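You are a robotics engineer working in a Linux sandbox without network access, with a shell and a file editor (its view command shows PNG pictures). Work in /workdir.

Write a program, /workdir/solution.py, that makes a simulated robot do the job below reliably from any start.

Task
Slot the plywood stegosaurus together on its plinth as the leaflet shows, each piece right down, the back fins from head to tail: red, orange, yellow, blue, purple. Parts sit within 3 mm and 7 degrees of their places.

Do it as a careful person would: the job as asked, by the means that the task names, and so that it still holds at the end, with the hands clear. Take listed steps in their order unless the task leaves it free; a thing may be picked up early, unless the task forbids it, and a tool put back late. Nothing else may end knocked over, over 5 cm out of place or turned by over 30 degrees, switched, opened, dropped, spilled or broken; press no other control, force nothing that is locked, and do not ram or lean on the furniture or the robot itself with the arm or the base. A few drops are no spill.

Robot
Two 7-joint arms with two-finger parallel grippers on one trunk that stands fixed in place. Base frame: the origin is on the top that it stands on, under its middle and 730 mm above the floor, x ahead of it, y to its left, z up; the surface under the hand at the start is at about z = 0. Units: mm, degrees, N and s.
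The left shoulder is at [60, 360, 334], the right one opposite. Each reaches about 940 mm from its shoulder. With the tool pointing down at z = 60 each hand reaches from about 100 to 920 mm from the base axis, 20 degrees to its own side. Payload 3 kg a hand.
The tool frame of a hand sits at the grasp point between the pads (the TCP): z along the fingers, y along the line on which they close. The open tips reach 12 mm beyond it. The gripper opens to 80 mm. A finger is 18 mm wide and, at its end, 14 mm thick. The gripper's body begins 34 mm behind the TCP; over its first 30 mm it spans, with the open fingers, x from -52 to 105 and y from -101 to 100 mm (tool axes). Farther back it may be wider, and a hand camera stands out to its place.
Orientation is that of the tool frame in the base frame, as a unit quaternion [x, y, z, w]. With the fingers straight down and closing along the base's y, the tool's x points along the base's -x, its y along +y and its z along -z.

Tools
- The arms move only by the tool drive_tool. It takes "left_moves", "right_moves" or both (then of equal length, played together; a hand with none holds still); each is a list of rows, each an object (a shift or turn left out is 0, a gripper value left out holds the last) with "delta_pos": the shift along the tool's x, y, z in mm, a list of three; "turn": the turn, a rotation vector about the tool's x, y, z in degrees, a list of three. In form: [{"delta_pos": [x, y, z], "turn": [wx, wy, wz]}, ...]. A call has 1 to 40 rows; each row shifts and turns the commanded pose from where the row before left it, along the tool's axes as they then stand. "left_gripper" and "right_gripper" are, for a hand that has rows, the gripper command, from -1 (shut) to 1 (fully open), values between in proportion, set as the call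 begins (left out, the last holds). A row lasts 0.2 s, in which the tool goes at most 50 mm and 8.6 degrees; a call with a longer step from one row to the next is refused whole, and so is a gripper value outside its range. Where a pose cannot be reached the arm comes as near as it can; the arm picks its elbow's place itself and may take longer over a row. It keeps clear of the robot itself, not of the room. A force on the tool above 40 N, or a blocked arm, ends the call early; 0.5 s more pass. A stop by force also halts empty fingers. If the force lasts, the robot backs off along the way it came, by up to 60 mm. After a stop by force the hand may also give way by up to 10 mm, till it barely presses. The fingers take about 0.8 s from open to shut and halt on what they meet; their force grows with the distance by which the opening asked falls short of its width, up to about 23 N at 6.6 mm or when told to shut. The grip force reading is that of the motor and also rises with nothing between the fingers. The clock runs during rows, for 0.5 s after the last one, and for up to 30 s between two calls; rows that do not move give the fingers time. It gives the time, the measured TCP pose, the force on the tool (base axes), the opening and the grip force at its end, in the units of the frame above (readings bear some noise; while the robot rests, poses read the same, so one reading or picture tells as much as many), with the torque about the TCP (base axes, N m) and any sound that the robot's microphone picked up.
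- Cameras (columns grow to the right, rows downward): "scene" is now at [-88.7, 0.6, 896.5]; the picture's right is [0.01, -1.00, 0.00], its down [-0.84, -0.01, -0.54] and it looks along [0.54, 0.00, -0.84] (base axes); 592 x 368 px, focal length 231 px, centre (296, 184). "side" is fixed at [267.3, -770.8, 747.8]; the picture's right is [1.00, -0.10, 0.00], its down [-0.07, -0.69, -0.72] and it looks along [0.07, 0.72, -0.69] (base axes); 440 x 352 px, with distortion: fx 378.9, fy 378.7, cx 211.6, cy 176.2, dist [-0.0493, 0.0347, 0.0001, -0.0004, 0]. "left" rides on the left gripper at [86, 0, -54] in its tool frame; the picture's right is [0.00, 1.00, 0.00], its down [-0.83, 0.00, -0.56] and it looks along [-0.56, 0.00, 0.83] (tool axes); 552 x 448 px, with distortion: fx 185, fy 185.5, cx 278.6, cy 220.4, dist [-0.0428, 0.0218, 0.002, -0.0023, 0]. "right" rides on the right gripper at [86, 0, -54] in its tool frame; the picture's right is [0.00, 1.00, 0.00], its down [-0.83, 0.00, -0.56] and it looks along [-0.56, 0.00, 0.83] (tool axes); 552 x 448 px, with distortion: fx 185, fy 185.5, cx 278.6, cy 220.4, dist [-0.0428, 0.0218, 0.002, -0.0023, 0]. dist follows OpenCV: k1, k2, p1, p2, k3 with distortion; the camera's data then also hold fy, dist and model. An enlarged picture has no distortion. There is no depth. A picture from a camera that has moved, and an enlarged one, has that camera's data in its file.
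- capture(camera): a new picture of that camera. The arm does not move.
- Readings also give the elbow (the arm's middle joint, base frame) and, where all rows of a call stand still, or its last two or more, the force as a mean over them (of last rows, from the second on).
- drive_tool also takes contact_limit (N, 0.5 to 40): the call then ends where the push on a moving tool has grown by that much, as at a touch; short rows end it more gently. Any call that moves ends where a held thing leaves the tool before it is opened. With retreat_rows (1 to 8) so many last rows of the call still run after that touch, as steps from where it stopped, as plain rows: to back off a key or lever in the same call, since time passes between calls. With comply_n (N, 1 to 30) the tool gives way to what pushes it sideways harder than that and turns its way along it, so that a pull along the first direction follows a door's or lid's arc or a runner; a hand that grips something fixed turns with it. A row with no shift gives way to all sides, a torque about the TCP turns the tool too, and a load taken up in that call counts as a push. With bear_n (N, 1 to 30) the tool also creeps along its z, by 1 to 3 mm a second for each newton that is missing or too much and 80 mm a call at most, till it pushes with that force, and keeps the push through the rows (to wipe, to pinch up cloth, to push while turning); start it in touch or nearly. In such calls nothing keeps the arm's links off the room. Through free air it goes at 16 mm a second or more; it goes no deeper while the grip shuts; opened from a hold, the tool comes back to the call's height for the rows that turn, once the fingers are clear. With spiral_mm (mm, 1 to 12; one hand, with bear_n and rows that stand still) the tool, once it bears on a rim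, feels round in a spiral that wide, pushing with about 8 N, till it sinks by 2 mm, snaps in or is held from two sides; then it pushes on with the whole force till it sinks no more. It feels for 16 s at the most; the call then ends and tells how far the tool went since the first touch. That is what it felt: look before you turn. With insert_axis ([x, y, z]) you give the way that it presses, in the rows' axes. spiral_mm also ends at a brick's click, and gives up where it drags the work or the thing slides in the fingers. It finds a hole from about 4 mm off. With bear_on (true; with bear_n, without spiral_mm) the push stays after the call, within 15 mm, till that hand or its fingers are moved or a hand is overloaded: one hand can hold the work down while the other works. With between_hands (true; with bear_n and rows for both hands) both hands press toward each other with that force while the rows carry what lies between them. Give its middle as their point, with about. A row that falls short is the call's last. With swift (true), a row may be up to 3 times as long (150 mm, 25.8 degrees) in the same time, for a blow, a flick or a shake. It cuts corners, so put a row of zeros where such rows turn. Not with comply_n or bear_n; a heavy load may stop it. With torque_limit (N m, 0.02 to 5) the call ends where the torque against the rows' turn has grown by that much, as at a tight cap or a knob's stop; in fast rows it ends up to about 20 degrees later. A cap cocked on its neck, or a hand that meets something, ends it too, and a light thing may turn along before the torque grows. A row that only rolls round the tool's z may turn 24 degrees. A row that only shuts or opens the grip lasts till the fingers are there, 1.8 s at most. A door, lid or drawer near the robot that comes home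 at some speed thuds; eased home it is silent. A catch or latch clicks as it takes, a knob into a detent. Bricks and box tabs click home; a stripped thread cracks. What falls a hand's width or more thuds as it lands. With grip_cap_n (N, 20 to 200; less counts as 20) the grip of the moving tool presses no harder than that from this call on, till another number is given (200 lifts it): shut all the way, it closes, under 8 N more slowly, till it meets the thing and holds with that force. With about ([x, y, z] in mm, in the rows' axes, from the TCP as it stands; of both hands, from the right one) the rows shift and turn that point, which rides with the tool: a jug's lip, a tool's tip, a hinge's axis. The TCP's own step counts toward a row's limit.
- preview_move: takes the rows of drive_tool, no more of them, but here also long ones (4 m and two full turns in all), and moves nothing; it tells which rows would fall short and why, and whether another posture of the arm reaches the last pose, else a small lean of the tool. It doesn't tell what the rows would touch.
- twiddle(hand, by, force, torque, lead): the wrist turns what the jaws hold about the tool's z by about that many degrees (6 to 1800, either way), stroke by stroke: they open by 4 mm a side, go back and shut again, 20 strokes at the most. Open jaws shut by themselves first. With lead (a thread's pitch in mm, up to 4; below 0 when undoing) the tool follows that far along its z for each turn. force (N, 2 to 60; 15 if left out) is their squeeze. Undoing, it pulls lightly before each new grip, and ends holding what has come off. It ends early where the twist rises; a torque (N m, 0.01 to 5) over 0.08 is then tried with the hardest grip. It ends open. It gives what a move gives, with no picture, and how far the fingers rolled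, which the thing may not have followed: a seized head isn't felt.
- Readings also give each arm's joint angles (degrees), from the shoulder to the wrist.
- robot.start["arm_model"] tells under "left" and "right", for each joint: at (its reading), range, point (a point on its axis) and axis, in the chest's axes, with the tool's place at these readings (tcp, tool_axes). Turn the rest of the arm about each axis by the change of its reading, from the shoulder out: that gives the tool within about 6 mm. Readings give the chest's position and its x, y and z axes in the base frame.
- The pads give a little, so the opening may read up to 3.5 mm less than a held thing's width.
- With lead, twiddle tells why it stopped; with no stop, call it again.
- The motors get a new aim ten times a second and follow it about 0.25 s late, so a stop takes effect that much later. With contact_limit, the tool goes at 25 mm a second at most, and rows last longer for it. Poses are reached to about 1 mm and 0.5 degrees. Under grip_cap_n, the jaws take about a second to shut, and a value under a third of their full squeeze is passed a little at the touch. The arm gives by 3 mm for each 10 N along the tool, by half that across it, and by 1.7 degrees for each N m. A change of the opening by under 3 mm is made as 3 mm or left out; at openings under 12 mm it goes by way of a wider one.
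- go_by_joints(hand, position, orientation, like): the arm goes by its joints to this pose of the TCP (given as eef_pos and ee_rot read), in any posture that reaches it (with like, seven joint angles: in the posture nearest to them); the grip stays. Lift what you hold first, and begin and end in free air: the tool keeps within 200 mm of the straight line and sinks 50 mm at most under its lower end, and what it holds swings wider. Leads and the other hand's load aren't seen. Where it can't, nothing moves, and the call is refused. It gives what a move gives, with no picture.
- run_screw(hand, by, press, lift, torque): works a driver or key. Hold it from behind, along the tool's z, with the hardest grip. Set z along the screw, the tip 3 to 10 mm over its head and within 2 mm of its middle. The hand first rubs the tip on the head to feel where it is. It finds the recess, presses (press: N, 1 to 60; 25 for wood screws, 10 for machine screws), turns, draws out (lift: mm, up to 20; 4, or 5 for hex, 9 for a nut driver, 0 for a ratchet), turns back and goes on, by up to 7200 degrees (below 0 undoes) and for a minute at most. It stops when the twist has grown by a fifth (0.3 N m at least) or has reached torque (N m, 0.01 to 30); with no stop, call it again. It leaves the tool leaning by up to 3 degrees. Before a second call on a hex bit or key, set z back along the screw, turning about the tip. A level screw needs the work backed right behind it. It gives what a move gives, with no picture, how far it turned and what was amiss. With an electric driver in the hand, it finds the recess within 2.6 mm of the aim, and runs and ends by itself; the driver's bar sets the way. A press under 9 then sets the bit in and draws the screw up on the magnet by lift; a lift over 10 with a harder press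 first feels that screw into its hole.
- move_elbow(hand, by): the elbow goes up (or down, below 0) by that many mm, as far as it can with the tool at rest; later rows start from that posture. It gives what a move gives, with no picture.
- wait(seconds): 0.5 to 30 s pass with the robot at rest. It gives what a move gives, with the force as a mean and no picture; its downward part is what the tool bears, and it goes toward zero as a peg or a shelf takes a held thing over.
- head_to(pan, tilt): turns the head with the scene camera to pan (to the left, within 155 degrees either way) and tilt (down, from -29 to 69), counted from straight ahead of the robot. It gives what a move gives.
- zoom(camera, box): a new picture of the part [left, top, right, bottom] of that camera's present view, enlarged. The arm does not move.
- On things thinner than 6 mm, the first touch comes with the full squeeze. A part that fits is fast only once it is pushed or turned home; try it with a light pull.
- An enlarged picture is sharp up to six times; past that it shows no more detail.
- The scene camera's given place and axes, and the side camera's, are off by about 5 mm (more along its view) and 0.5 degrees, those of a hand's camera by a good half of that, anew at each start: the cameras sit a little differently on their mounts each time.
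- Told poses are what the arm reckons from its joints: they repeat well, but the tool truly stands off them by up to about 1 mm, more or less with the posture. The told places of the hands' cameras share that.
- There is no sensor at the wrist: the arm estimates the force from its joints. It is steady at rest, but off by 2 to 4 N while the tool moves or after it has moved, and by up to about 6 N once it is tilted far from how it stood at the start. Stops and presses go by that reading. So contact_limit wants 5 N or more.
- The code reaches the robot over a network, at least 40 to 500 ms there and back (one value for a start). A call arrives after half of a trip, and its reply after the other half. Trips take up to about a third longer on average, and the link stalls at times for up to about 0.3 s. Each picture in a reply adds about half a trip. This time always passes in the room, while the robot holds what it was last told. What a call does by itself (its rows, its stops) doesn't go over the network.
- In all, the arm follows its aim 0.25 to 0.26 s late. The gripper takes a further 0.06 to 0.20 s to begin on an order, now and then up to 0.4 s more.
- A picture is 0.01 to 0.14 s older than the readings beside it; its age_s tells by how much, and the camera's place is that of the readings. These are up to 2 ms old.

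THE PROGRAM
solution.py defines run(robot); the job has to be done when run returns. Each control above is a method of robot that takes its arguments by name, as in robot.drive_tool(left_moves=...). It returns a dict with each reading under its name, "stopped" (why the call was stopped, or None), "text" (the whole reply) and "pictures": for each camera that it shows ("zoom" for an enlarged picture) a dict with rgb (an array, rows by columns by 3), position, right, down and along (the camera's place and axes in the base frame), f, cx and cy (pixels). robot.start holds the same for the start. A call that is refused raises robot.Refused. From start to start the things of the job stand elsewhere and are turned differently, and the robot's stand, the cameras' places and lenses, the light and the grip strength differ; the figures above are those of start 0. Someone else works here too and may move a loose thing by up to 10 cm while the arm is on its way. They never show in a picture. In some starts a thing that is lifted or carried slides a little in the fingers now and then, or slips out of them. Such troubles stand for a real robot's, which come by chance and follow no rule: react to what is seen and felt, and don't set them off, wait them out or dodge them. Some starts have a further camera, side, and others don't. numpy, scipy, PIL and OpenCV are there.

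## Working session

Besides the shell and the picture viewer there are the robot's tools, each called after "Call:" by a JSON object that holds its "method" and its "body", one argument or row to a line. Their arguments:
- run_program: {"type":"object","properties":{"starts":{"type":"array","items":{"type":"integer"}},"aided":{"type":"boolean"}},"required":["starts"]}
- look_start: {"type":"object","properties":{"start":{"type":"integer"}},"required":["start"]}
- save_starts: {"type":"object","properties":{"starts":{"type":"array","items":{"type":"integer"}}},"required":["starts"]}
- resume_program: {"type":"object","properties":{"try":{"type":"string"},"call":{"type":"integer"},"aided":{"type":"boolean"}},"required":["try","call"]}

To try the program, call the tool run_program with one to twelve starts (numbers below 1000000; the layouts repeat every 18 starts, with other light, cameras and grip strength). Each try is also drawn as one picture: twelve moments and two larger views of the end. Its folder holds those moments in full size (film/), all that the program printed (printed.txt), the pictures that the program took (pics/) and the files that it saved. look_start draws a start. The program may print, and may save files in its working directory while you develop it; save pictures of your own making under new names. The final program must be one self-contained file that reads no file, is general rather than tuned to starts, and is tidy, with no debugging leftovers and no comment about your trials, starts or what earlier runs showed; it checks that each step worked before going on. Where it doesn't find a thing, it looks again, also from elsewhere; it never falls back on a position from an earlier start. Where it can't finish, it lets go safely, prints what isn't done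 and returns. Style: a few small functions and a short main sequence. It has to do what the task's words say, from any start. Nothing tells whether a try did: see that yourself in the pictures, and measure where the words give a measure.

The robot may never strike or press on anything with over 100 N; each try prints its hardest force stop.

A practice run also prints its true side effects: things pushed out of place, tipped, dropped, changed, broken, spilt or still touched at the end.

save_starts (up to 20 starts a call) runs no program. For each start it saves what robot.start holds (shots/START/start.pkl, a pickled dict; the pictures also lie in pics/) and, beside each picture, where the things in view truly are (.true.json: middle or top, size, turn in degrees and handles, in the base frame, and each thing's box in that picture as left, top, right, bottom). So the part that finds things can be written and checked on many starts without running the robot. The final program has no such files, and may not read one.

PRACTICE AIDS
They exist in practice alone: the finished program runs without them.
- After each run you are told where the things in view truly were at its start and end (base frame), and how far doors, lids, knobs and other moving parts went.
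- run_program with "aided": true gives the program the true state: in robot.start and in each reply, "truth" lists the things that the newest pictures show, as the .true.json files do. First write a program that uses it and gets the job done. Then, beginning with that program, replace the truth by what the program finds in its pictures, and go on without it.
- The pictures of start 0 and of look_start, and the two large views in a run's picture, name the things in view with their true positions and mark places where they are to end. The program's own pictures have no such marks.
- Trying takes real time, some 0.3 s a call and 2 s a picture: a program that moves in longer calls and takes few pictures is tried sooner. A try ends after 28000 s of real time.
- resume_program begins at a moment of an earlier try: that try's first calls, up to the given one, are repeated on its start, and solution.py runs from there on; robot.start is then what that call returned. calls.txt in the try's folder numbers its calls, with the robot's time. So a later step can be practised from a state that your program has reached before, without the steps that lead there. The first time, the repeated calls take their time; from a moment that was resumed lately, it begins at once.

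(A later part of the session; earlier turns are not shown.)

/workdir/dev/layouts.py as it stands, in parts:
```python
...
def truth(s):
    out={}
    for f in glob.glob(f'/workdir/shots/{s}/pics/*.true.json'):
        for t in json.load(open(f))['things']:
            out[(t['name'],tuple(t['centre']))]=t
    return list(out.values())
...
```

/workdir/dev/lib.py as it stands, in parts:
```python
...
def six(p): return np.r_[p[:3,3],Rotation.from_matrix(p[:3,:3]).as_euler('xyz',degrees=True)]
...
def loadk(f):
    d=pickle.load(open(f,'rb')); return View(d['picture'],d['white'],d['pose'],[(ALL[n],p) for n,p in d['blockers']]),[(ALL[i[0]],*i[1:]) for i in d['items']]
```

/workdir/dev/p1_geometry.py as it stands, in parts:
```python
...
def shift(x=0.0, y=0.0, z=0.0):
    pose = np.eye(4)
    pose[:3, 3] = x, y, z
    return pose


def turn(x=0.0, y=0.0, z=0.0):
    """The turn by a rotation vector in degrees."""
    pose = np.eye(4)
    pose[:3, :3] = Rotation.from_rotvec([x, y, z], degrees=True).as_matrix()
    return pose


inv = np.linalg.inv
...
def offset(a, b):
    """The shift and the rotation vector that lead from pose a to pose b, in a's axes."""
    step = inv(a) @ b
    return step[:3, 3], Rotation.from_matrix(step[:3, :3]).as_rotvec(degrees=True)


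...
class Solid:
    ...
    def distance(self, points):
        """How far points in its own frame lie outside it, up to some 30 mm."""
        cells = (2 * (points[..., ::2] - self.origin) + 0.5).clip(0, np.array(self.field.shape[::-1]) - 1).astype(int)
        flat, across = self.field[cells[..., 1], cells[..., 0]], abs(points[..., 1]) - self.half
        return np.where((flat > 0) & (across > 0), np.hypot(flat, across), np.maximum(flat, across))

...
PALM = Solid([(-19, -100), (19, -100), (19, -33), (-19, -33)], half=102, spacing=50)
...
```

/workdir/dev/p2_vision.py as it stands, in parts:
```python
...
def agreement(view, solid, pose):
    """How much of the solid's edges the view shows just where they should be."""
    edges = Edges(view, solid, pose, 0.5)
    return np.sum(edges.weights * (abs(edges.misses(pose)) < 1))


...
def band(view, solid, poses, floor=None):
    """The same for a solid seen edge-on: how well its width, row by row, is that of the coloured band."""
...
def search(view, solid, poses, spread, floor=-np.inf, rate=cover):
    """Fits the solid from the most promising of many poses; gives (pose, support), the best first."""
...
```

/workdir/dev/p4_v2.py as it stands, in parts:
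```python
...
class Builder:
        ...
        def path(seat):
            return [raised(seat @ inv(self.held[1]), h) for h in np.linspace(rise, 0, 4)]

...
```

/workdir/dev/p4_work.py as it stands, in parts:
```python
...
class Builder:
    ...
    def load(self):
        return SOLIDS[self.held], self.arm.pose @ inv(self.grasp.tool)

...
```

View /workdir/runs/022_start10/film.png

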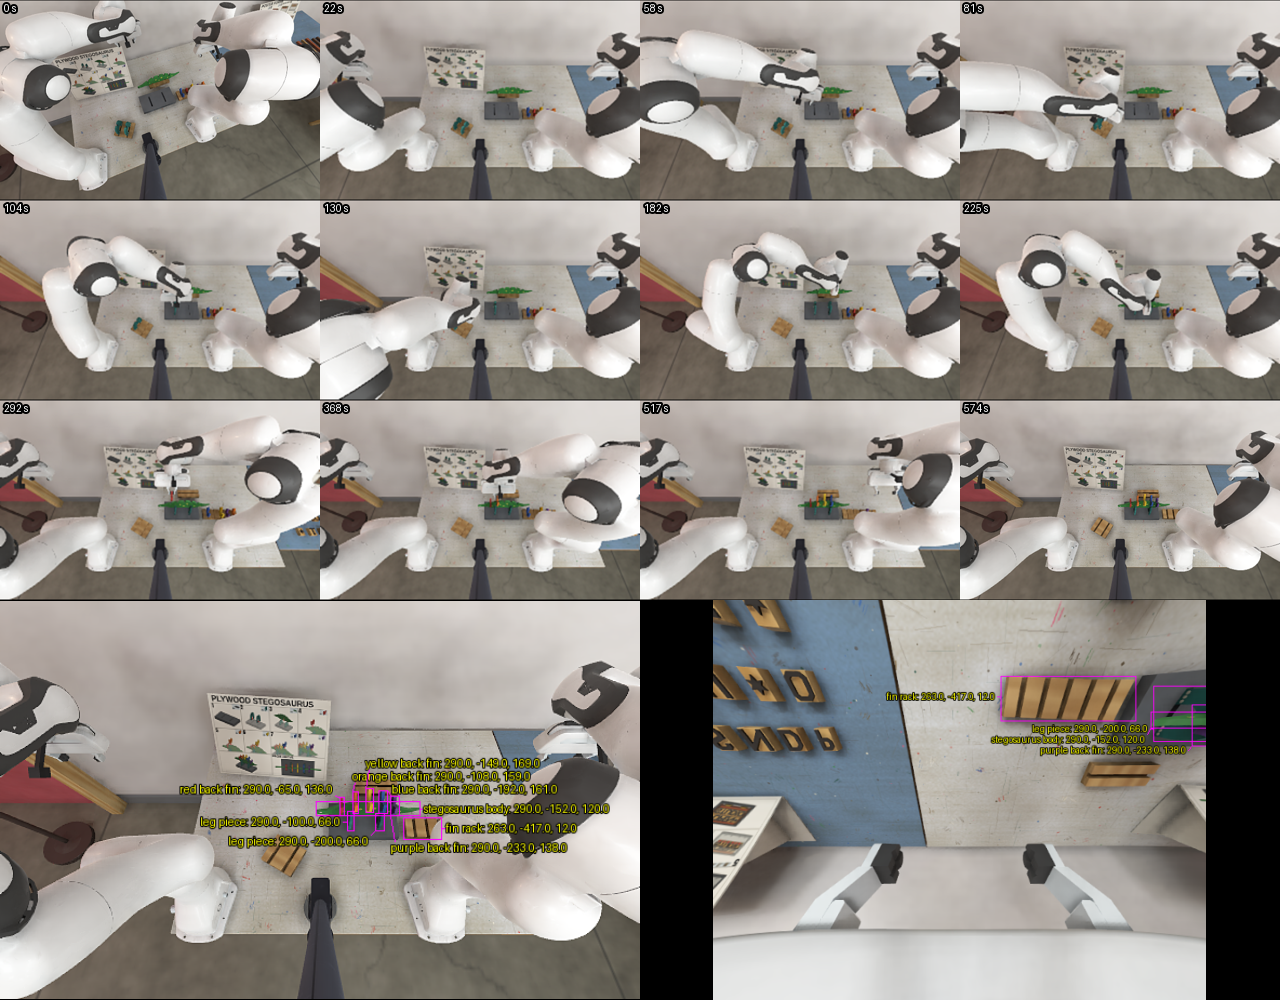

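```bash
cd /workdir && sed -n 25,90p runs/022_start3/log.txt | cut -c1-200; ls runs/022_start3
```

```text
  seen purple [ 302.   -460.     11.72   -0.15    0.07    5.86] 0.94
travel left [477.28  -0.1  200.  ] cost 0.0 [ 35.  18.   3. 112.  12.  66.  31.]
  seen green [385.5  -71.18  12.6    0.24  -0.04 -89.42] 0.98
travel left [262.04 243.59 200.  ] cost 0.0 [ 23. -18.  -4. 159.  12.  77.  14.]
  seen teal [144.14 147.75  11.73  -0.24  -0.15  12.46] 0.97
  seen teal [133.28 203.04  12.09  -0.19  -0.78  12.54] 1.0
travel left [334.53 -29.95 200.  ] cost 0.0 [ 53.   6.  -3. 131.  18.  58.  38.]
  plinth [ 240.7  -100.05    0.28    0.37   -0.06  -90.  ] 0.83
options front legs 17 [(19.5, 'l', 9), (19.7, 'l', 9), (20.8, 'l', 9), (22.7, 'l', 9), (22.9, 'l', 9), (23.3, 'l', 9)]
travel left [147.88 206.53 217.75] cost 9.95 [-34. -46.  62. 165.  47. 113.  -5.]
  chose left [133.28 203.04  12.09  -0.19  -0.78  12.54] [ 16.   0.  72. 180. -60. 180.] 9 [ 0.  0. 45.]
  measure [132.78 203.36  12.53   0.03  -0.28  12.46] 1.0 [-0.41  0.42  0.45  0.22  0.51 -0.08]
  measure [132.44 203.46  12.61   0.03  -0.25  12.43] 1.0 [-0.31  0.17  0.09 -0.    0.02 -0.03]
  gripped 9.0 9 [0.1 0.2 3.3] [-0.52 -0.38  0.47  0.03 -0.01  0.01]
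  SLID [ 48.52  -0.05 -13.92   0.25 -38.35  -0.79] 0.26 53.57 8.3
      (k1)
travel left [255.99 -50.34 216.67] cost 7.27 [ -5.  29.  57. 121.  22.  81.  45.]
  SLID [ 20.29   1.3  -27.66   0.79 -21.97   0.12] 0.51 50.99 8.3
      (k2)
  seat [ 241.47 -100.23    0.18    0.26    0.12  -90.06] 0.89
  SLID [15.66  0.24 -7.57  0.48  3.11 -0.17] 0.56 62.73 8.3
      (k3)
  seat [ 241.18 -100.13   -0.      0.25    0.1   -90.08] 0.99
TROUBLE front legs the left hand did not get there (None) [252.6 -50.4 136.8] 8.3
PASSES front legs [27.0, 27.0, 27.0, 27.0, 27.0] [27.5, 28.3, 28.3, 28.3, 28.4, 28.6]
travel left [400.  -0. 300.] cost 0.05 [   6.  -21.   47.  152. -133.   34.   -5.]
  SLID [-12.55  -0.09   2.18  -0.41  10.01  -1.41] 1.0 81.26 8.3
      (k4)
travel right [ 394.04 -149.42  257.1 ] cost 0.0 [ 92. -75. -80. 157. 126.  -4. -29.]
  meet [410.81 -28.59 202.28  13.55   7.43 161.9 ] [-28.5   8.8  22.   90.  -90.    0. ] 23
  taker sees [ 0.3   0.07 -0.78  0.11 -0.25  0.37] 0.98
      (k5)
  taker sees [ 0.15  0.5  -0.1  -0.03 -0.02 -0.09] 0.97
      (k6)
  gripped 22.2 23 [-0.4  3.2 -0.6] [ 0.33 -0.18  6.83 -0.17  0.06 -0.22]
travel left [330. 620. 340.] cost 0.0 [ -2. -39. -37. 147. -24.  68. -23.]
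  hold [ 0.25  0.23 -0.12  0.14 -0.11  0.02] 1.0 262.65 22.2
PASSES front legs [50.5, 51.5, 52.0, 52.0, 52.0] [50.8, 51.1, 51.1, 51.1, 51.2, 51.3]
travel right [400.   0. 300.] cost 0.01 [   3.  -21.   50.  151. -134.   32.  -67.]
  SLID [-0.09 -0.35 -2.6   1.97  0.21 -0.08] 0.98 263.03 22.2
      (k7)
travel left [348.93 169.8  327.75] cost 0.0 [ 85. -81. -68. 157. 148. -17. -19.]
  meet [393.56  -4.33 262.25  23.83  48.48 128.49] [  9.   0.  73. 180. -25. 180.] 9
  taker sees [ 0.57 -1.05  1.69 -0.18  0.2  -0.19] 1.0
      (k8)
  taker sees [ 0.   -0.08 -0.1  -0.02 -0.1   0.  ] 0.95
      (k9)
  gripped 9.0 9 [2.7 2.1 1. ] [ 0.15  0.22  0.26 -0.11 -0.03 -0.12]
travel right [ 330. -620.  340.] cost 0.0 [ -2. -39. -37. 147. -24.  68. -23.]
  hold [ 0.21  0.53  0.31  0.16 -0.16  0.03] 1.0 116.5 9.0
travel left [248.87 -50.08 217.8 ] cost 0.0 [113.   1. -54. 135.  25.  60.  43.]
  hold [-0.02  0.04  0.02  0.02  0.01  0.01] 0.99 100.03 9.0
  seat [ 240.66 -100.33    0.61    0.07    0.05  -90.05] 0.86
  hold [-0.12 -0.07  0.12 -0.03  0.01 -0.01] 1.0 105.28 9.0
  seat [ 240.39 -100.35    0.66    0.17    0.03  -90.04] 0.91
  down 14.43 [-1.1  0.2  0.5]
  DOWN2 0.43 [-0.1  1.   1.2]
  seated 1.0
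  sits front legs [ 0.54  0.48 -0.09  0.06  0.06  0.02]
options hind legs 14 [(3.9, 'l', 9), (4.1, 'l', 9), (7.8, 'l', 9), (8.0, 'l', 9), (8.5, 'l', 9), (14.8, 'l', 9)]
travel left [155.6  150.59 217.53] cost 2.37 [-18. -52.  57. 165.  56. 105.   9.]
  chose left [144.14 147.75  11.73  -0.24  -0.15  12.46] [ 12.   0.  72. 180. -45. 180.] 9 [ 0.  0. 45.]
  measure [144.76 148.81  12.9    0.01  -0.21  12.43] 1.0 [ 0.84  0.89  1.17  0.24 -0.06 -0.04]
  measure [144.42 148.64  12.69  -0.01  -0.28  12.42] 1.0 [-0.37 -0.09 -0.21 -0.01 -0.07 -0.01]
  gripped 9.0 9 [-2.8 -0.9  2.1] [ 0.43 -0.69  0.07  0.18  0.27  0.05]
  hold [-0.1  -0.83  0.07 -0.18  0.1   0.07] 1.0 112.89 9.0
calls.txt
film
film.png
k001.jpg
k001.pkl
k002.jpg
k002.pkl
k003.jpg
k003.pkl
k004.jpg
k004.pkl
k005.jpg
k005.pkl
k006.jpg
k006.pkl
k007.jpg
k007.pkl
k008.jpg
k008.pkl
k009.jpg
k009.pkl
log.txt
pics
printed.txt
solution.py
```

```bash
cd /workdir && grep -n -A75 'options orange' runs/022_start12/log.txt | grep -v '(k' | cut -c1-200 | head -80
```

```text
108:options orange 21 [(28.0, 'r', 9), (29.0, 'r', 9), (29.5, 'r', 9), (30.4, 'r', 9), (31.0, 'r', 9), (33.0, 'r', 9)]
109-travel left [330. 620. 340.] cost 0.0 [ -9. -37. -32. 147. -20.  66. -27.]
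110-travel right [ 234.85 -426.46  239.64] cost 0.0 [-45. -20.  31. 155.  -0.  96. -13.]
111-  chose right [ 213.24 -423.3    11.31    0.26   -0.21   -7.76] [ 22.   0.  45. 180. -55. 180.] 9 [ 0.  0. 45.]
112-  measure [ 214.56 -422.43   12.27   -0.01   -0.18   -7.97] 0.89 [ 1.19  1.05  0.95 -0.28  0.03 -0.2 ]
113-  measure [ 214.29 -422.01   12.29    0.06    0.07   -7.96] 0.91 [-0.33  0.37  0.02  0.07  0.25  0.01]
114-  gripped 9.1 9 [3.5 2.4 2.9] [ 0.11  0.19  0.1   0.07 -0.12 -0.26]
115-    STOP right stopped in row 4 (right hand): the held thing left the tool; the commanded pose is now the measured one [ 236.1 -424.6  118.1] 0.0 [5.  2.9 0.5] 418.8 None
116-TROUBLE orange it slipped out of the fingers [ 236.1 -424.6  239.6] 0.0
117-travel right [ 360.1  -354.6   207.72] cost 0.31 [-30.  -7.  31. 144.   3.  81.  -2.]
118-  seen yellow [ 226.09 -335.06   12.27    0.06   -0.13  172.29] 0.81
119-  seen blue [ 238.04 -247.45   11.53    0.15    0.2    -8.26] 0.91
120-  seen purple [ 219.78 -378.46   11.99   -0.21   -0.27  172.17] 0.9
121-  seen yellow [ 225.96 -334.64   12.27    0.07    0.67   -7.43] 0.82
122-  seen blue [ 238.92 -247.22   10.49    1.08   -0.31  173.29] 0.96
123-  seen purple [ 220.6  -378.63   12.04    0.39    0.45  171.74] 0.98
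126-  hints [(np.float32(0.87796116), array([ 254.1, -493.6,   20. ])), (np.float32(0.83927387), array([ 248.1, -502.6,   20. ]))]
127-travel right [ 378.1  -423.6   207.72] cost 0.61 [-33.  -2.  25. 140.  -5.  82.  -6.]
128-  TUMBLE [ 248.75 -478.71    5.53   90.34    0.04    4.18] [ 250.94 -508.72    5.35] 0.87 [0.73, 0.87, 0.78, 0.82]
133-  seat [288.85 -50.01  -0.55  -0.    -0.15 -89.88] 0.0
135-  sits orange [ -38.85 -500.64 -154.39   90.45    3.23    3.16]
136:options orange 14 [(54.9, 'r', 39), (54.9, 'r', 39), (55.7, 'r', 26), (55.7, 'r', 26), (56.8, 'r', 39), (56.8, 'r', 39)]
137-travel right [ 251.69 -518.38  211.57] cost 0.13 [-54. -23.   1. 161.  19.  74.  22.]
138-  chose right [ 248.75 -478.71    5.53  -90.34   -0.04 -175.82] [  0.   -12.26   5.   180.    55.   -90.  ] 39 [  2.57 -34.61  48.94]
139-  measure [ 248.59 -478.43    5.1   -90.21   -0.17 -175.77] 0.99 [ 0.13  0.43 -0.29  0.13 -0.05 -0.13]
140-  measure [ 248.63 -478.69    5.14  -90.48   -0.3  -175.77] 0.9 [-0.01 -0.04  0.26 -0.27  0.   -0.12]
141-  gripped 37.8 39 [1.3 1.2 3.1] [ 0.23  0.07  2.56  0.14 -0.13  0.01]
142-    STOP right stopped in row 6 (right hand): the held thing left the tool; the commanded pose is now the measured one [ 251.6 -518.9   81.6] 0.0 [1.8 1.9 1.9] 475.2 None
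143-TROUBLE orange it slipped out of the fingers [ 251.5 -518.8  209.7] 0.0
144-travel right [ 375.5  -448.8   207.72] cost 0.0 [-42.  -2.  31. 140.  -6.  81.  -9.]
145-  seen yellow [ 227.04 -334.53   12.06    0.45   -0.77   -8.32] 0.91
146-  seen purple [ 219.7  -378.4    11.9     0.27   -0.26  172.01] 0.86
147-  seen yellow [ 226.96 -334.54   11.6     0.56    0.16  172.16] 0.84
148-  seen purple [ 220.55 -378.66   11.92    1.24    0.21  171.26] 0.96
151-  hints [(np.float32(0.80844307), array([ 251.5, -488.8,   20. ])), (np.float32(0.7637602), array([ 257.5, -482.8,   20. ]))]
152-travel right [ 375.5  -418.8   207.72] cost 0.65 [-38.  -3.  30. 141.  -4.  82.  -6.]
153-  TUMBLE [ 272.68 -467.3     5.4    90.1     0.73  -46.45] [ 250.87 -488.03    5.35] 0.94 [0.79, 0.94, 0.9, 0.8]
158-  seat [288.85 -50.01  -0.55  -0.    -0.15 -89.88] 0.0
160-  sits orange [ -38.87 -479.95 -154.34   85.08  -35.89  -36.99]
161:options orange 3 [(56.4, 'r', 26), (56.8, 'r', 26), (56.9, 'r', 26)]
162-travel right [ 258.2  -530.26  210.42] cost 0.79 [-122.  -86.   69.  161.   65.  113.  -10.]
163-  chose right [ 272.68 -467.3     5.4    90.1     0.73  -46.45] [  21.07   11.31   38.51 -110.8    44.29  151.46] 26 [ -1.17 -21.04  56.18]
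164-  measure [ 272.5  -467.11    5.07   90.46   -0.24  -46.54] 1.0 [-0.26 -0.33  0.01  0.36 -0.08  0.97]
165-  measure [ 272.78 -467.52    5.7    90.61    0.18  -46.53] 0.96 [ 0.5   0.62  0.07  0.16 -0.   -0.43]
166-  gripped 25.9 26 [ 2.1 -0.7  3.2] [ 0.57 -0.38  2.17 -0.15  0.07  0.1 ]
167-  SLID [-6.65 -3.81  0.77 -2.29  7.76  3.07] 0.99 175.31 25.5
169-PASSES orange [23.9, 29.9, 29.9, 29.9, 53.7] [24.0, 24.0, 24.0, 24.1, 24.1, 24.1]
170-travel right [330.   0. 300.] cost 0.0 [ -40.  -41.   66.  147.   90.   97. -195.]
171-    STOP right stopped (right hand): the held thing left the tool; the commanded pose is now the measured one [ 397.6 -391.8  300.4] 0.0 [1.9 1.5 2.2] 544.5 None
172-TROUBLE orange the right arm was stopped on its way (stopped (right hand): the held thing left the tool; the commanded pose is now the measured one) [ 397.6 -391.8  300.4] 0.0
173-travel right [ 489.7  -321.7   206.57] cost 0.04 [-94. -80.  82. 128.  63. 105. -45.]
174-  seen yellow [ 226.75 -334.29   12.4     0.35   -0.29   -8.18] 0.95
175-  seen blue [ 238.83 -246.41   11.3     0.21   -0.39   -8.33] 0.91
176-  seen purple [ 220.07 -377.54   11.92   -0.53   -0.14  172.32] 0.96
179-  hints [(np.float32(0.6686448), array([ 430.7, -214.7,   20. ])), (np.float32(0.6162869), array([ 439.7, -205.7,   20. ]))]
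180-travel right [ 490.7  -144.7   203.96] cost 0.98 [-64. -34.  90. 137.  44.  53.  -5.]
181-  TUMBLE [ 414.4  -202.01    5.49  -90.29    0.16  -82.65] [ 444.24 -198.16    5.34] 0.94 [0.82, 0.81, 0.75, 0.94]
186-  seat [288.85 -50.01  -0.55  -0.    -0.15 -89.88] 0.0
188-  sits orange [ 155.09 -190.48 -153.57  -72.55   64.26  -63.58]
189:options orange 25 [(27.5, 'r', 39), (27.5, 'r', 39), (34.7, 'r', 39), (34.7, 'r', 39), (57.2, 'r', 39), (57.2, 'r', 39)]
190-travel right [ 419.73 -201.51  208.11] cost 0.5 [-44. -40.  71. 152.  48.  55. -19.]
191-  chose right [ 414.4  -202.01    5.49   90.29   -0.16   97.35] [-0.   8.8  5.  90.  90.   0. ] 39 [ 0.32 -0.12 60.  ]
192-  measure [ 414.78 -201.95    4.22   89.8     0.08   97.34] 1.0 [ 0.01 -1.27  0.39 -0.49 -0.01 -0.23]
193-  measure [ 414.71 -202.05    4.84   90.05    0.05   97.31] 0.98 [-0.09  0.62 -0.09  0.25 -0.02  0.03]
194-  gripped 38.8 39 [1.6 0.4 2.3] [-0.36  0.26  1.43  0.07 -0.16 -0.03]
195-  hold [ 0.36  0.38  0.07  0.15 -0.35 -0.01] 0.96 147.36 38.8
196-PASSES orange [15.0, 15.0, 16.5, 16.5, 27.0] [15.1, 15.1, 15.2, 15.2, 15.2, 15.2]
197-travel right [330.   0. 300.] cost 0.0 [-42.   2.  70. 138.  69.  88. -35.]
198-  hold [-0.02  0.07 -0.06  0.02  0.02 -0.02] 0.94 143.6 38.8
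199-travel left [434.43 120.75 335.77] cost 0.0 [ 111.  -79.  -87.  130.   -2.   72. -104.]
200-  meet [321.31   1.52 300.12 138.25 -69.22  83.32] [ 20.   0.  44. 180. -30. 180.] 9
201-  taker sees [ 3.12 -0.97  2.19 -0.14 -2.46  0.12] 0.57
203-  taker sees [-1.6   0.11 -0.14 -0.09  0.97 -0.04] 0.57
205-  gripped 9.1 9 [ 0.6  0.7 -0.9] [-0.02 -0.12  0.5   0.12  0.    0.03]
206-travel right [ 330. -620.  340.] cost 0.0 [-42. -31.  -2. 148.  -1.  63. -43.]
207-  hold [-1.08 -0.06 -1.62  0.08  1.94  0.14] 0.94 93.35 9.1
208-travel left [269.47  -7.56 240.33] cost 0.0 [128. -32. -59. 151. -68.  60. -65.]
209-  hold [-0.15 -0.06  0.08 -0.05  0.15 -0.01] 0.99 100.51 9.1
210-  seat [289.43 -50.79   0.6    0.07  -0.05 -90.6 ] 0.98
211-  hold [-0.02 -0.03  0.03 -0.01  0.01  0.  ] 0.99 101.12 9.1
```

```bash
cd /workdir && cat dev/lib.py dev/mont.py && python dev/mont.py /tmp/m.jpg runs/022_start3/k00[1-6].jpg
```

```text
import sys,time,pickle,os
for _f in ('p1_geometry','p2_vision','p3_arm'): exec(open(f'/workdir/dev/{_f}.py').read())
def log(*a): pass
np.set_printoptions(suppress=True,linewidth=190,precision=2)
def draw(view,items,sc=1.5,flip=False,gamma=.8):
    im=np.clip(170*np.clip(view.image,0,9)**gamma,0,255).astype(np.uint8)[:448,:,::-1]
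    im=cv2.resize(im,None,fx=sc,fy=sc,interpolation=cv2.INTER_CUBIC)
    for it in items:
        solid,pose=it[:2]; e=Edges(view,solid,pose,.5,*it[2:])
        if not len(e.weights): continue
        for q,w,m,k in zip(view.project(put(pose,e.points)),e.weights/(e.lengths+1e-9),e.misses(pose),e.scale):
            c=(255,255,255) if w>.1 and abs(m)<.8+.25*k else (255,0,255)
            cv2.circle(im,(int((q[0]+.5)*sc),int((q[1]+.5)*sc)),1,c,-1)
    return im[::-1,::-1].copy() if flip else im
def mont(ims,cols,out='/workdir/pics/m.png',sc=1):
    H=max(i.shape[0] for i in ims); W=max(i.shape[1] for i in ims); rows=(len(ims)+cols-1)//cols
    M=np.zeros((rows*H,cols*W,3),np.uint8)
    for k,i in enumerate(ims): M[k//cols*H:k//cols*H+i.shape[0],k%cols*W:k%cols*W+i.shape[1]]=i
    cv2.imwrite(out,cv2.resize(M,None,fx=sc,fy=sc,interpolation=cv2.INTER_AREA))
def six(p): return np.r_[p[:3,3],Rotation.from_matrix(p[:3,:3]).as_euler('xyz',degrees=True)]
ALL={**SOLIDS,'plinth':PLINTH,'finger':FINGER,'palm':PALM,'tip':TIP,**{f'hand{i}':h for i,h in enumerate(HAND)},**{f'rack{i}':h for i,h in enumerate(RACKS.values())}}
def loadk(f):
    d=pickle.load(open(f,'rb')); return View(d['picture'],d['white'],d['pose'],[(ALL[n],p) for n,p in d['blockers']]),[(ALL[i[0]],*i[1:]) for i in d['items']]
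import sys,cv2,numpy as np
out=sys.argv[1]; cols=int(sys.argv[2]); sc=float(sys.argv[3]); fs=sys.argv[4:]
ims=[cv2.imread(f) for f in fs]
H=max(i.shape[0] for i in ims); W=max(i.shape[1] for i in ims)
rows=(len(ims)+cols-1)//cols
M=np.zeros((rows*H,cols*W,3),np.uint8)
for k,i in enumerate(ims):
    i=i.copy(); cv2.putText(i,'/'.join(fs[k].split('/')[-1:])[:-4],(3,12),0,.45,(255,0,255),1)
    M[k//cols*H:k//cols*H+i.shape[0],k%cols*W:k%cols*W+i.shape[1]]=i
cv2.imwrite(out,cv2.resize(M,None,fx=sc,fy=sc,interpolation=cv2.INTER_CUBIC if sc>1 else cv2.INTER_AREA))Traceback (most recent call last):
  File "/workdir/dev/mont.py", line 2, in <module>
    out=sys.argv[1]; cols=int(sys.argv[2]); sc=float(sys.argv[3]); fs=sys.argv[4:]
                          ~~~^^^^^^^^^^^^^
ValueError: invalid literal for int() with base 10: 'runs/022_start3/k001.jpg'
```

```bash
cd /workdir && python dev/mont.py pics/m.png 3 1 runs/022_start3/k00[1-6].jpg
```

```text
(no output)
```

View /workdir/pics/m.png

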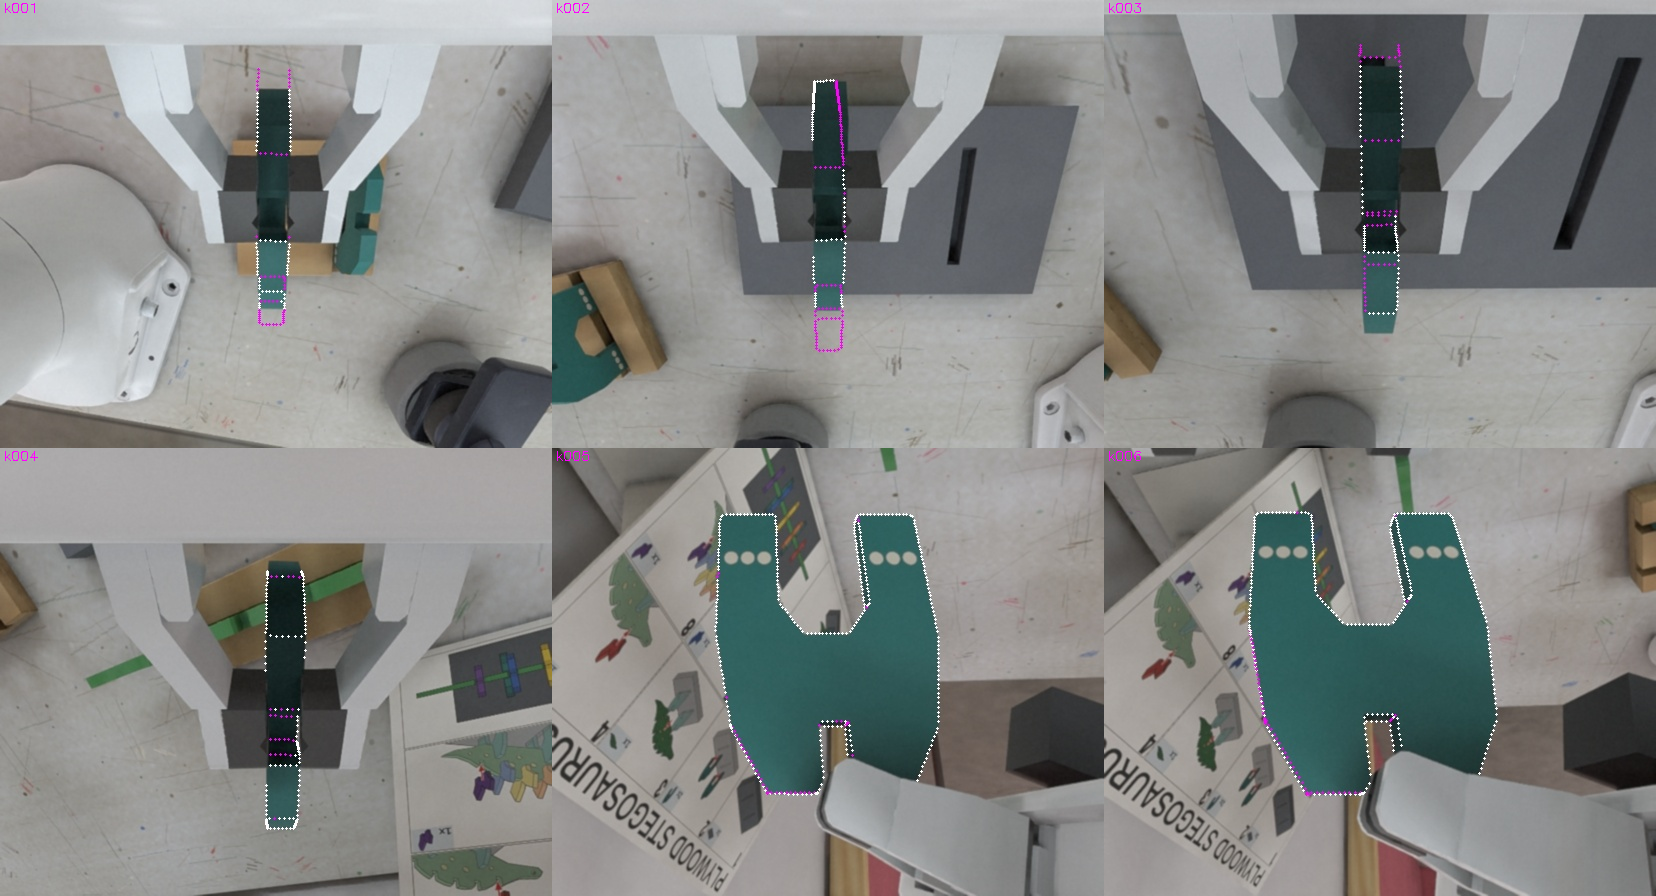

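```bash
cd /workdir && cat dev/layouts.py dev/t_opt.py && python - <<'E'
import json,glob
for s in range(18):
    seen={}
    for f in glob.glob(f'shots/{s}/pics/*.true.json'):
        d=json.load(open(f))
        for t in (d if isinstance(d,list) else d.get('things',d)):
            n=t['name']
            if 'leaflet' in n or 'rack' in n or 'plinth' in n: seen[n]=t
    print(s,' | '.join(f"{n[:22]} {[round(v) for v in t.get('middle',t.get('top'))][:2]} {t.get('turn')}" + (f" {t.get('size')}" if s==0 else '') for n,t in sorted(seen.items())))
E
```

```text
import json,glob,pickle
def truth(s):
    out={}
    for f in glob.glob(f'/workdir/shots/{s}/pics/*.true.json'):
        for t in json.load(open(f))['things']:
            out[(t['name'],tuple(t['centre']))]=t
    return list(out.values())
class Fake:
    class Refused(Exception): pass
    def __init__(s,n): s.start=pickle.load(open(f'/workdir/shots/{n}/start.pkl','rb'))
if __name__=='__main__':
    for s in range(18):
        T=truth(s); f=lambda n:[(int(t['centre'][0]),int(t['centre'][1]),int(t['yaw'])) for t in T if t['name']==n]
        print(s,'pl',f('slate plinth'),'leg',f('leg piece'),'body',f('stegosaurus body'),'fins',f('yellow back fin'),'leaf',f('stegosaurus leaflet'))
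    print({t['name']:t['size'] for s in range(18) for t in truth(s) if 'rack' in t['name']})
exec(open('/workdir/dev/lib.py').read()); exec(open('/workdir/dev/p4_work.py').read())
sys.path.insert(0,'/workdir/dev'); from layouts import *
PL={0:(290,-50),3:(240,-100),5:(290,50),8:(290,50),11:(290,0),15:(290,100)}
def setup(s):
    b=Builder(Fake(s)); pl=b.planner
    for a in b.arms.values():
        P,c=pl.postures(a,[shift(330,a.side*620,340)@turn(y=180)]); a.posture=P[np.argmin(c+.6*abs(P-a.posture).sum(1))]
    T=truth(s); p=[t['centre'][:2] for t in T if t['name']=='slate plinth'] or [PL[s]]
    b.plinth=shift(*p[0],0)@turn(z=-90); legs=['front legs','hind legs']
    for t in T:
        n=legs.pop(0) if t['name']=='leg piece' else 'body' if t['name']=='stegosaurus body' else t['name'].split()[0] if 'back fin' in t['name'] else None
        if n:
            b.loose[n]=shift(*t['centre'][:2],12)@turn(z=t['yaw'])@shift(-2.5*(n=='body')); b.racks[n]=RACKS[SOLIDS[n]],raised(b.loose[n],-12)
    return b
if __name__=='__main__':
  t=time.time(); print({n:len(grasps(n)) for n in SOLIDS},time.time()-t)
  for s in map(int,sys.argv[1:]):
    b=setup(s); row=''
    for n in SOLIDS:
        L=[]; log=lambda *a: L.append(a); t=time.time()
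        o=b.options(n)
        if o:
            arm,pose,g,way=o[0]; b.arm=arm
            row+=f' |{n[:3]} {L[-1][3][0][0]}{arm.hand[0]} {g.tool[0,3]:.0f},{g.tool[2,3]:.0f},{np.degrees(np.arctan2(-g.tool[0,2],-g.tool[2,2])):.0f}{"" if abs((way[1]-way[2])[2,3]-45)<.01 else "b"} {time.time()-t:.0f}s'
        else: row+=f' |{n} NONE'
        del b.loose[n]; b.seated.append(n)
    print(s,row,flush=True)Traceback (most recent call last):
  File "<stdin>", line 9, in <module>
  File "<stdin>", line 9, in <genexpr>
TypeError: 'NoneType' object is not iterable
```

```bash
cd /workdir && python dev/layouts.py | cut -c1-200; python - <<'E'
import sys; sys.path.insert(0,'dev')
from layouts import *
print([t for t in truth(0) if 'leaflet' in t['name']])
for s in range(18): print(s,[(t['name'][:14],[int(v) for v in t['centre']]) for t in truth(s) if not any(k in t['name'] for k in ('fin','leg','stego','rack','plinth','type block'))], 'blocks y max', max([t['centre'][1] for t in truth(s) if 'type block' in t['name']],default=None))
E
```

```text
0 pl [] leg [(231, 245, 16), (246, 191, 16)] body [(426, 14, -83)] fins [(333, -337, 17)] leaf [(597, 265, -94)]
1 pl [(290, -50, -90)] leg [(209, 182, 16), (224, 128, 16)] body [(436, -38, -87)] fins [(327, -376, -26)] leaf [(607, 206, -90)]
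2 pl [(290, -50, -90)] leg [(194, 189, 19), (212, 136, 19)] body [(411, 2, -91)] fins [(263, -354, -13)] leaf [(591, 256, -93)]
3 pl [] leg [(131, 203, 12), (144, 148, 12)] body [(385, -74, -89)] fins [(297, -415, 6)] leaf [(552, 217, -92)]
4 pl [(290, 100, -90)] leg [(248, 336, 11), (259, 281, 11)] body [(417, 173, -84)] fins [(347, -209, 13)] leaf [(591, 472, -91)]
5 pl [] leg [(374, 354, -13), (362, 300, -13)] body [(439, 36, -90)] fins [(373, -271, 33)] leaf [(585, 399, -85)]
6 pl [(290, -150, -90)] leg [(309, 113, 10), (319, 58, 10)] body [(409, -97, -90)] fins [(203, -475, -18)] leaf [(594, 84, -93)]
7 pl [(240, -50, -90)] leg [(235, 192, 26), (259, 141, 26)] body [(382, 28, -94)] fins [(310, -368, -5)] leaf [(555, 227, -89)]
8 pl [] leg [(257, 372, 21), (277, 320, 21)] body [(446, -44, -102)] fins [(272, -215, 26)] leaf [(558, 365, -92)]
9 pl [(290, 50, -90)] leg [(325, 344, 1), (326, 288, 1)] body [(419, 57, -82)] fins [(259, -276, 13)] leaf [(581, 277, -91)]
10 pl [(290, -150, -90)] leg [(181, 146, -30), (154, 98, -30)] body [(431, -216, -89)] fins [(263, -417, -2)] leaf [(580, 179, -95)]
11 pl [] leg [(186, 231, 7), (192, 175, 7)] body [(431, 53, -92)] fins [(213, -317, 6)] leaf [(596, 297, -94)]
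12 pl [(290, -50, -90)] leg [(211, 261, -33), (181, 214, -33)] body [(432, -30, -99)] fins [(226, -335, -8)] leaf [(595, 187, -90)]
13 pl [(290, 50, -90)] leg [(364, 347, 6), (370, 291, 6)] body [(472, 4, -102)] fins [(319, -237, 0)] leaf [(594, 416, -91)]
14 pl [(290, -50, -90)] leg [(213, 215, 23), (235, 163, 23)] body [(402, -75, -91)] fins [(283, -376, 6)] leaf [(572, 282, -92)]
15 pl [] leg [(286, 377, 38), (321, 333, 38)] body [(435, 14, -81)] fins [(243, -221, -19)] leaf [(584, 337, -92)]
16 pl [(290, 100, -90)] leg [(307, 352, -10), (297, 296, -10)] body [(429, 39, -94)] fins [(271, -169, -10)] leaf [(575, 352, -89)]
17 pl [(240, 0, -90)] leg [(203, 256, 24), (226, 205, 24)] body [(379, 28, -87)] fins [(297, -266, -7)] leaf [(543, 217, -86)]
{'fin rack': [236.0, 70.0, 24.0], 'body rack': [60.0, 160.0, 24.0], 'leg rack': [116.0, 100.0, 24.0]}
[{'name': 'stegosaurus leaflet', 'centre': [597.0, 265.0, 133.0], 'size': [420.0, 193.0, 265.0], 'yaw': -94.0, 'tilt': 0, 'foot_top_z': [0.0, 265.0], 'box': [284, -4, 590, 230]}]
0 [] blocks y max None
1 [] blocks y max None
2 [] blocks y max None
3 [] blocks y max None
4 [] blocks y max None
5 [] blocks y max None
6 [] blocks y max -930.0
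7 [] blocks y max None
8 [] blocks y max None
9 [] blocks y max None
10 [] blocks y max None
11 [] blocks y max None
12 [] blocks y max None
13 [] blocks y max None
14 [] blocks y max None
15 [] blocks y max None
16 [] blocks y max None
17 [] blocks y max None
```

```bash
cd /workdir && cat > dev/t_hold3.py <<'E'
exec(open('/workdir/dev/lib.py').read())
IN_HAND = (10, 0.5, 10, 0.5, 10, 0.5)
def slides(mm,step,deg,dstep): return np.array([shift(x, 0, z) @ turn(y=a) for x, z, a in product(range(-mm, mm+1, step), range(-mm, mm+1, step), range(-deg, deg+1, dstep))])
WIDE=slides(39,3,60,4)
hold0=inv(shift(16,0,72)@turn(y=240)@turn(z=0))
for k in (1,2,3,4):
    view,items=loadk(f'runs/022_start3/k00{k}.pkl'); solid,pose=items[0][:2]
    tool=[p for s,p in view.blockers if s is PALM][0]
    if k==1:
        for h in (inv(shift(16,0,72)@turn(y=240)@turn(z=s)) for s in (0,180)):
            print(np.concatenate(offset(h,inv(tool)@pose)))
    t=time.time()
    poses=tool@WIDE@hold0
    poses=poses[solid.distance((inv(poses)@tool)[:,:3,3])<7]
    res=search(view,solid,poses,IN_HAND,rate=band)
    print(k,len(poses),round(time.time()-t,1),'was',six(inv(pose)@tool)[[0,2,4]])
    for p,s in res: print('    ',six(inv(p)@tool)[[0,2,4]],round(s,2),round(agreement(view,solid,p),1), band(view,solid,p[None]))
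E
python dev/t_hold3.py 2>&1 | grep -v Warn
```

```text
[ 48.65   0.36 -13.24   0.27 -38.34  -0.82]
[-41.49  -0.36 142.9  176.62   1.3   33.79]
1 16230 0.5 was [ 27.27  87.11 -81.66]
     [  5.83 101.74 -59.63] 0.99 90.0 [0.63]
     [  5.83 101.75 -59.64] 0.99 90.0 [0.63]
     [  7.97 102.51 -62.44] 0.99 76.2 [0.67]
     [ 12.74  98.4  -66.9 ] 0.56 57.5 [0.57]
     [ -6.59 101.04 -39.06] 0.52 51.9 [0.56]
     [ 14.03  96.63 -71.29] 0.14 58.8 [0.52]
2 16230 0.5 was [ 32.91  93.47 -81.92]
     [  5.84 101.62 -59.67] 1.0 84.9 [0.74]
     [  5.84 101.62 -59.66] 1.0 84.9 [0.74]
     [  7.95 102.35 -62.46] 0.99 73.9 [0.77]
     [  7.96 102.37 -62.46] 0.99 73.9 [0.77]
     [  7.96 102.36 -62.46] 0.98 74.0 [0.77]
     [  1.66 102.49 -52.36] 0.98 71.0 [0.75]
3 16230 0.5 was [ 11.74 101.83 -78.77]
     [  5.95 101.57 -60.39] 0.98 78.7 [0.8]
     [  5.93 101.49 -60.32] 0.98 78.9 [0.8]
     [  5.94 101.5  -60.33] 0.98 77.9 [0.8]
     [  8.45  98.76 -66.1 ] 0.56 61.6 [0.68]
     [ -6.83 107.34 -43.94] 0.55 40.4 [0.61]
     [ -9.05 107.92 -41.8 ] 0.52 42.8 [0.59]
4 16230 0.5 was [  6.59 102.35 -68.81]
     [  6.6  102.46 -68.75] 1.0 78.9 [0.55]
     [  9.96 101.02 -74.14] 0.95 73.2 [0.52]
     [  9.95 100.96 -74.17] 0.95 73.3 [0.52]
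     [ -5.34 104.5  -51.25] 0.75 49.8 [0.61]
     [ -1.2  103.42 -55.39] 0.7 53.4 [0.57]
     [ 18.11  94.35 -85.98] 0.25 58.7 [0.43]
```

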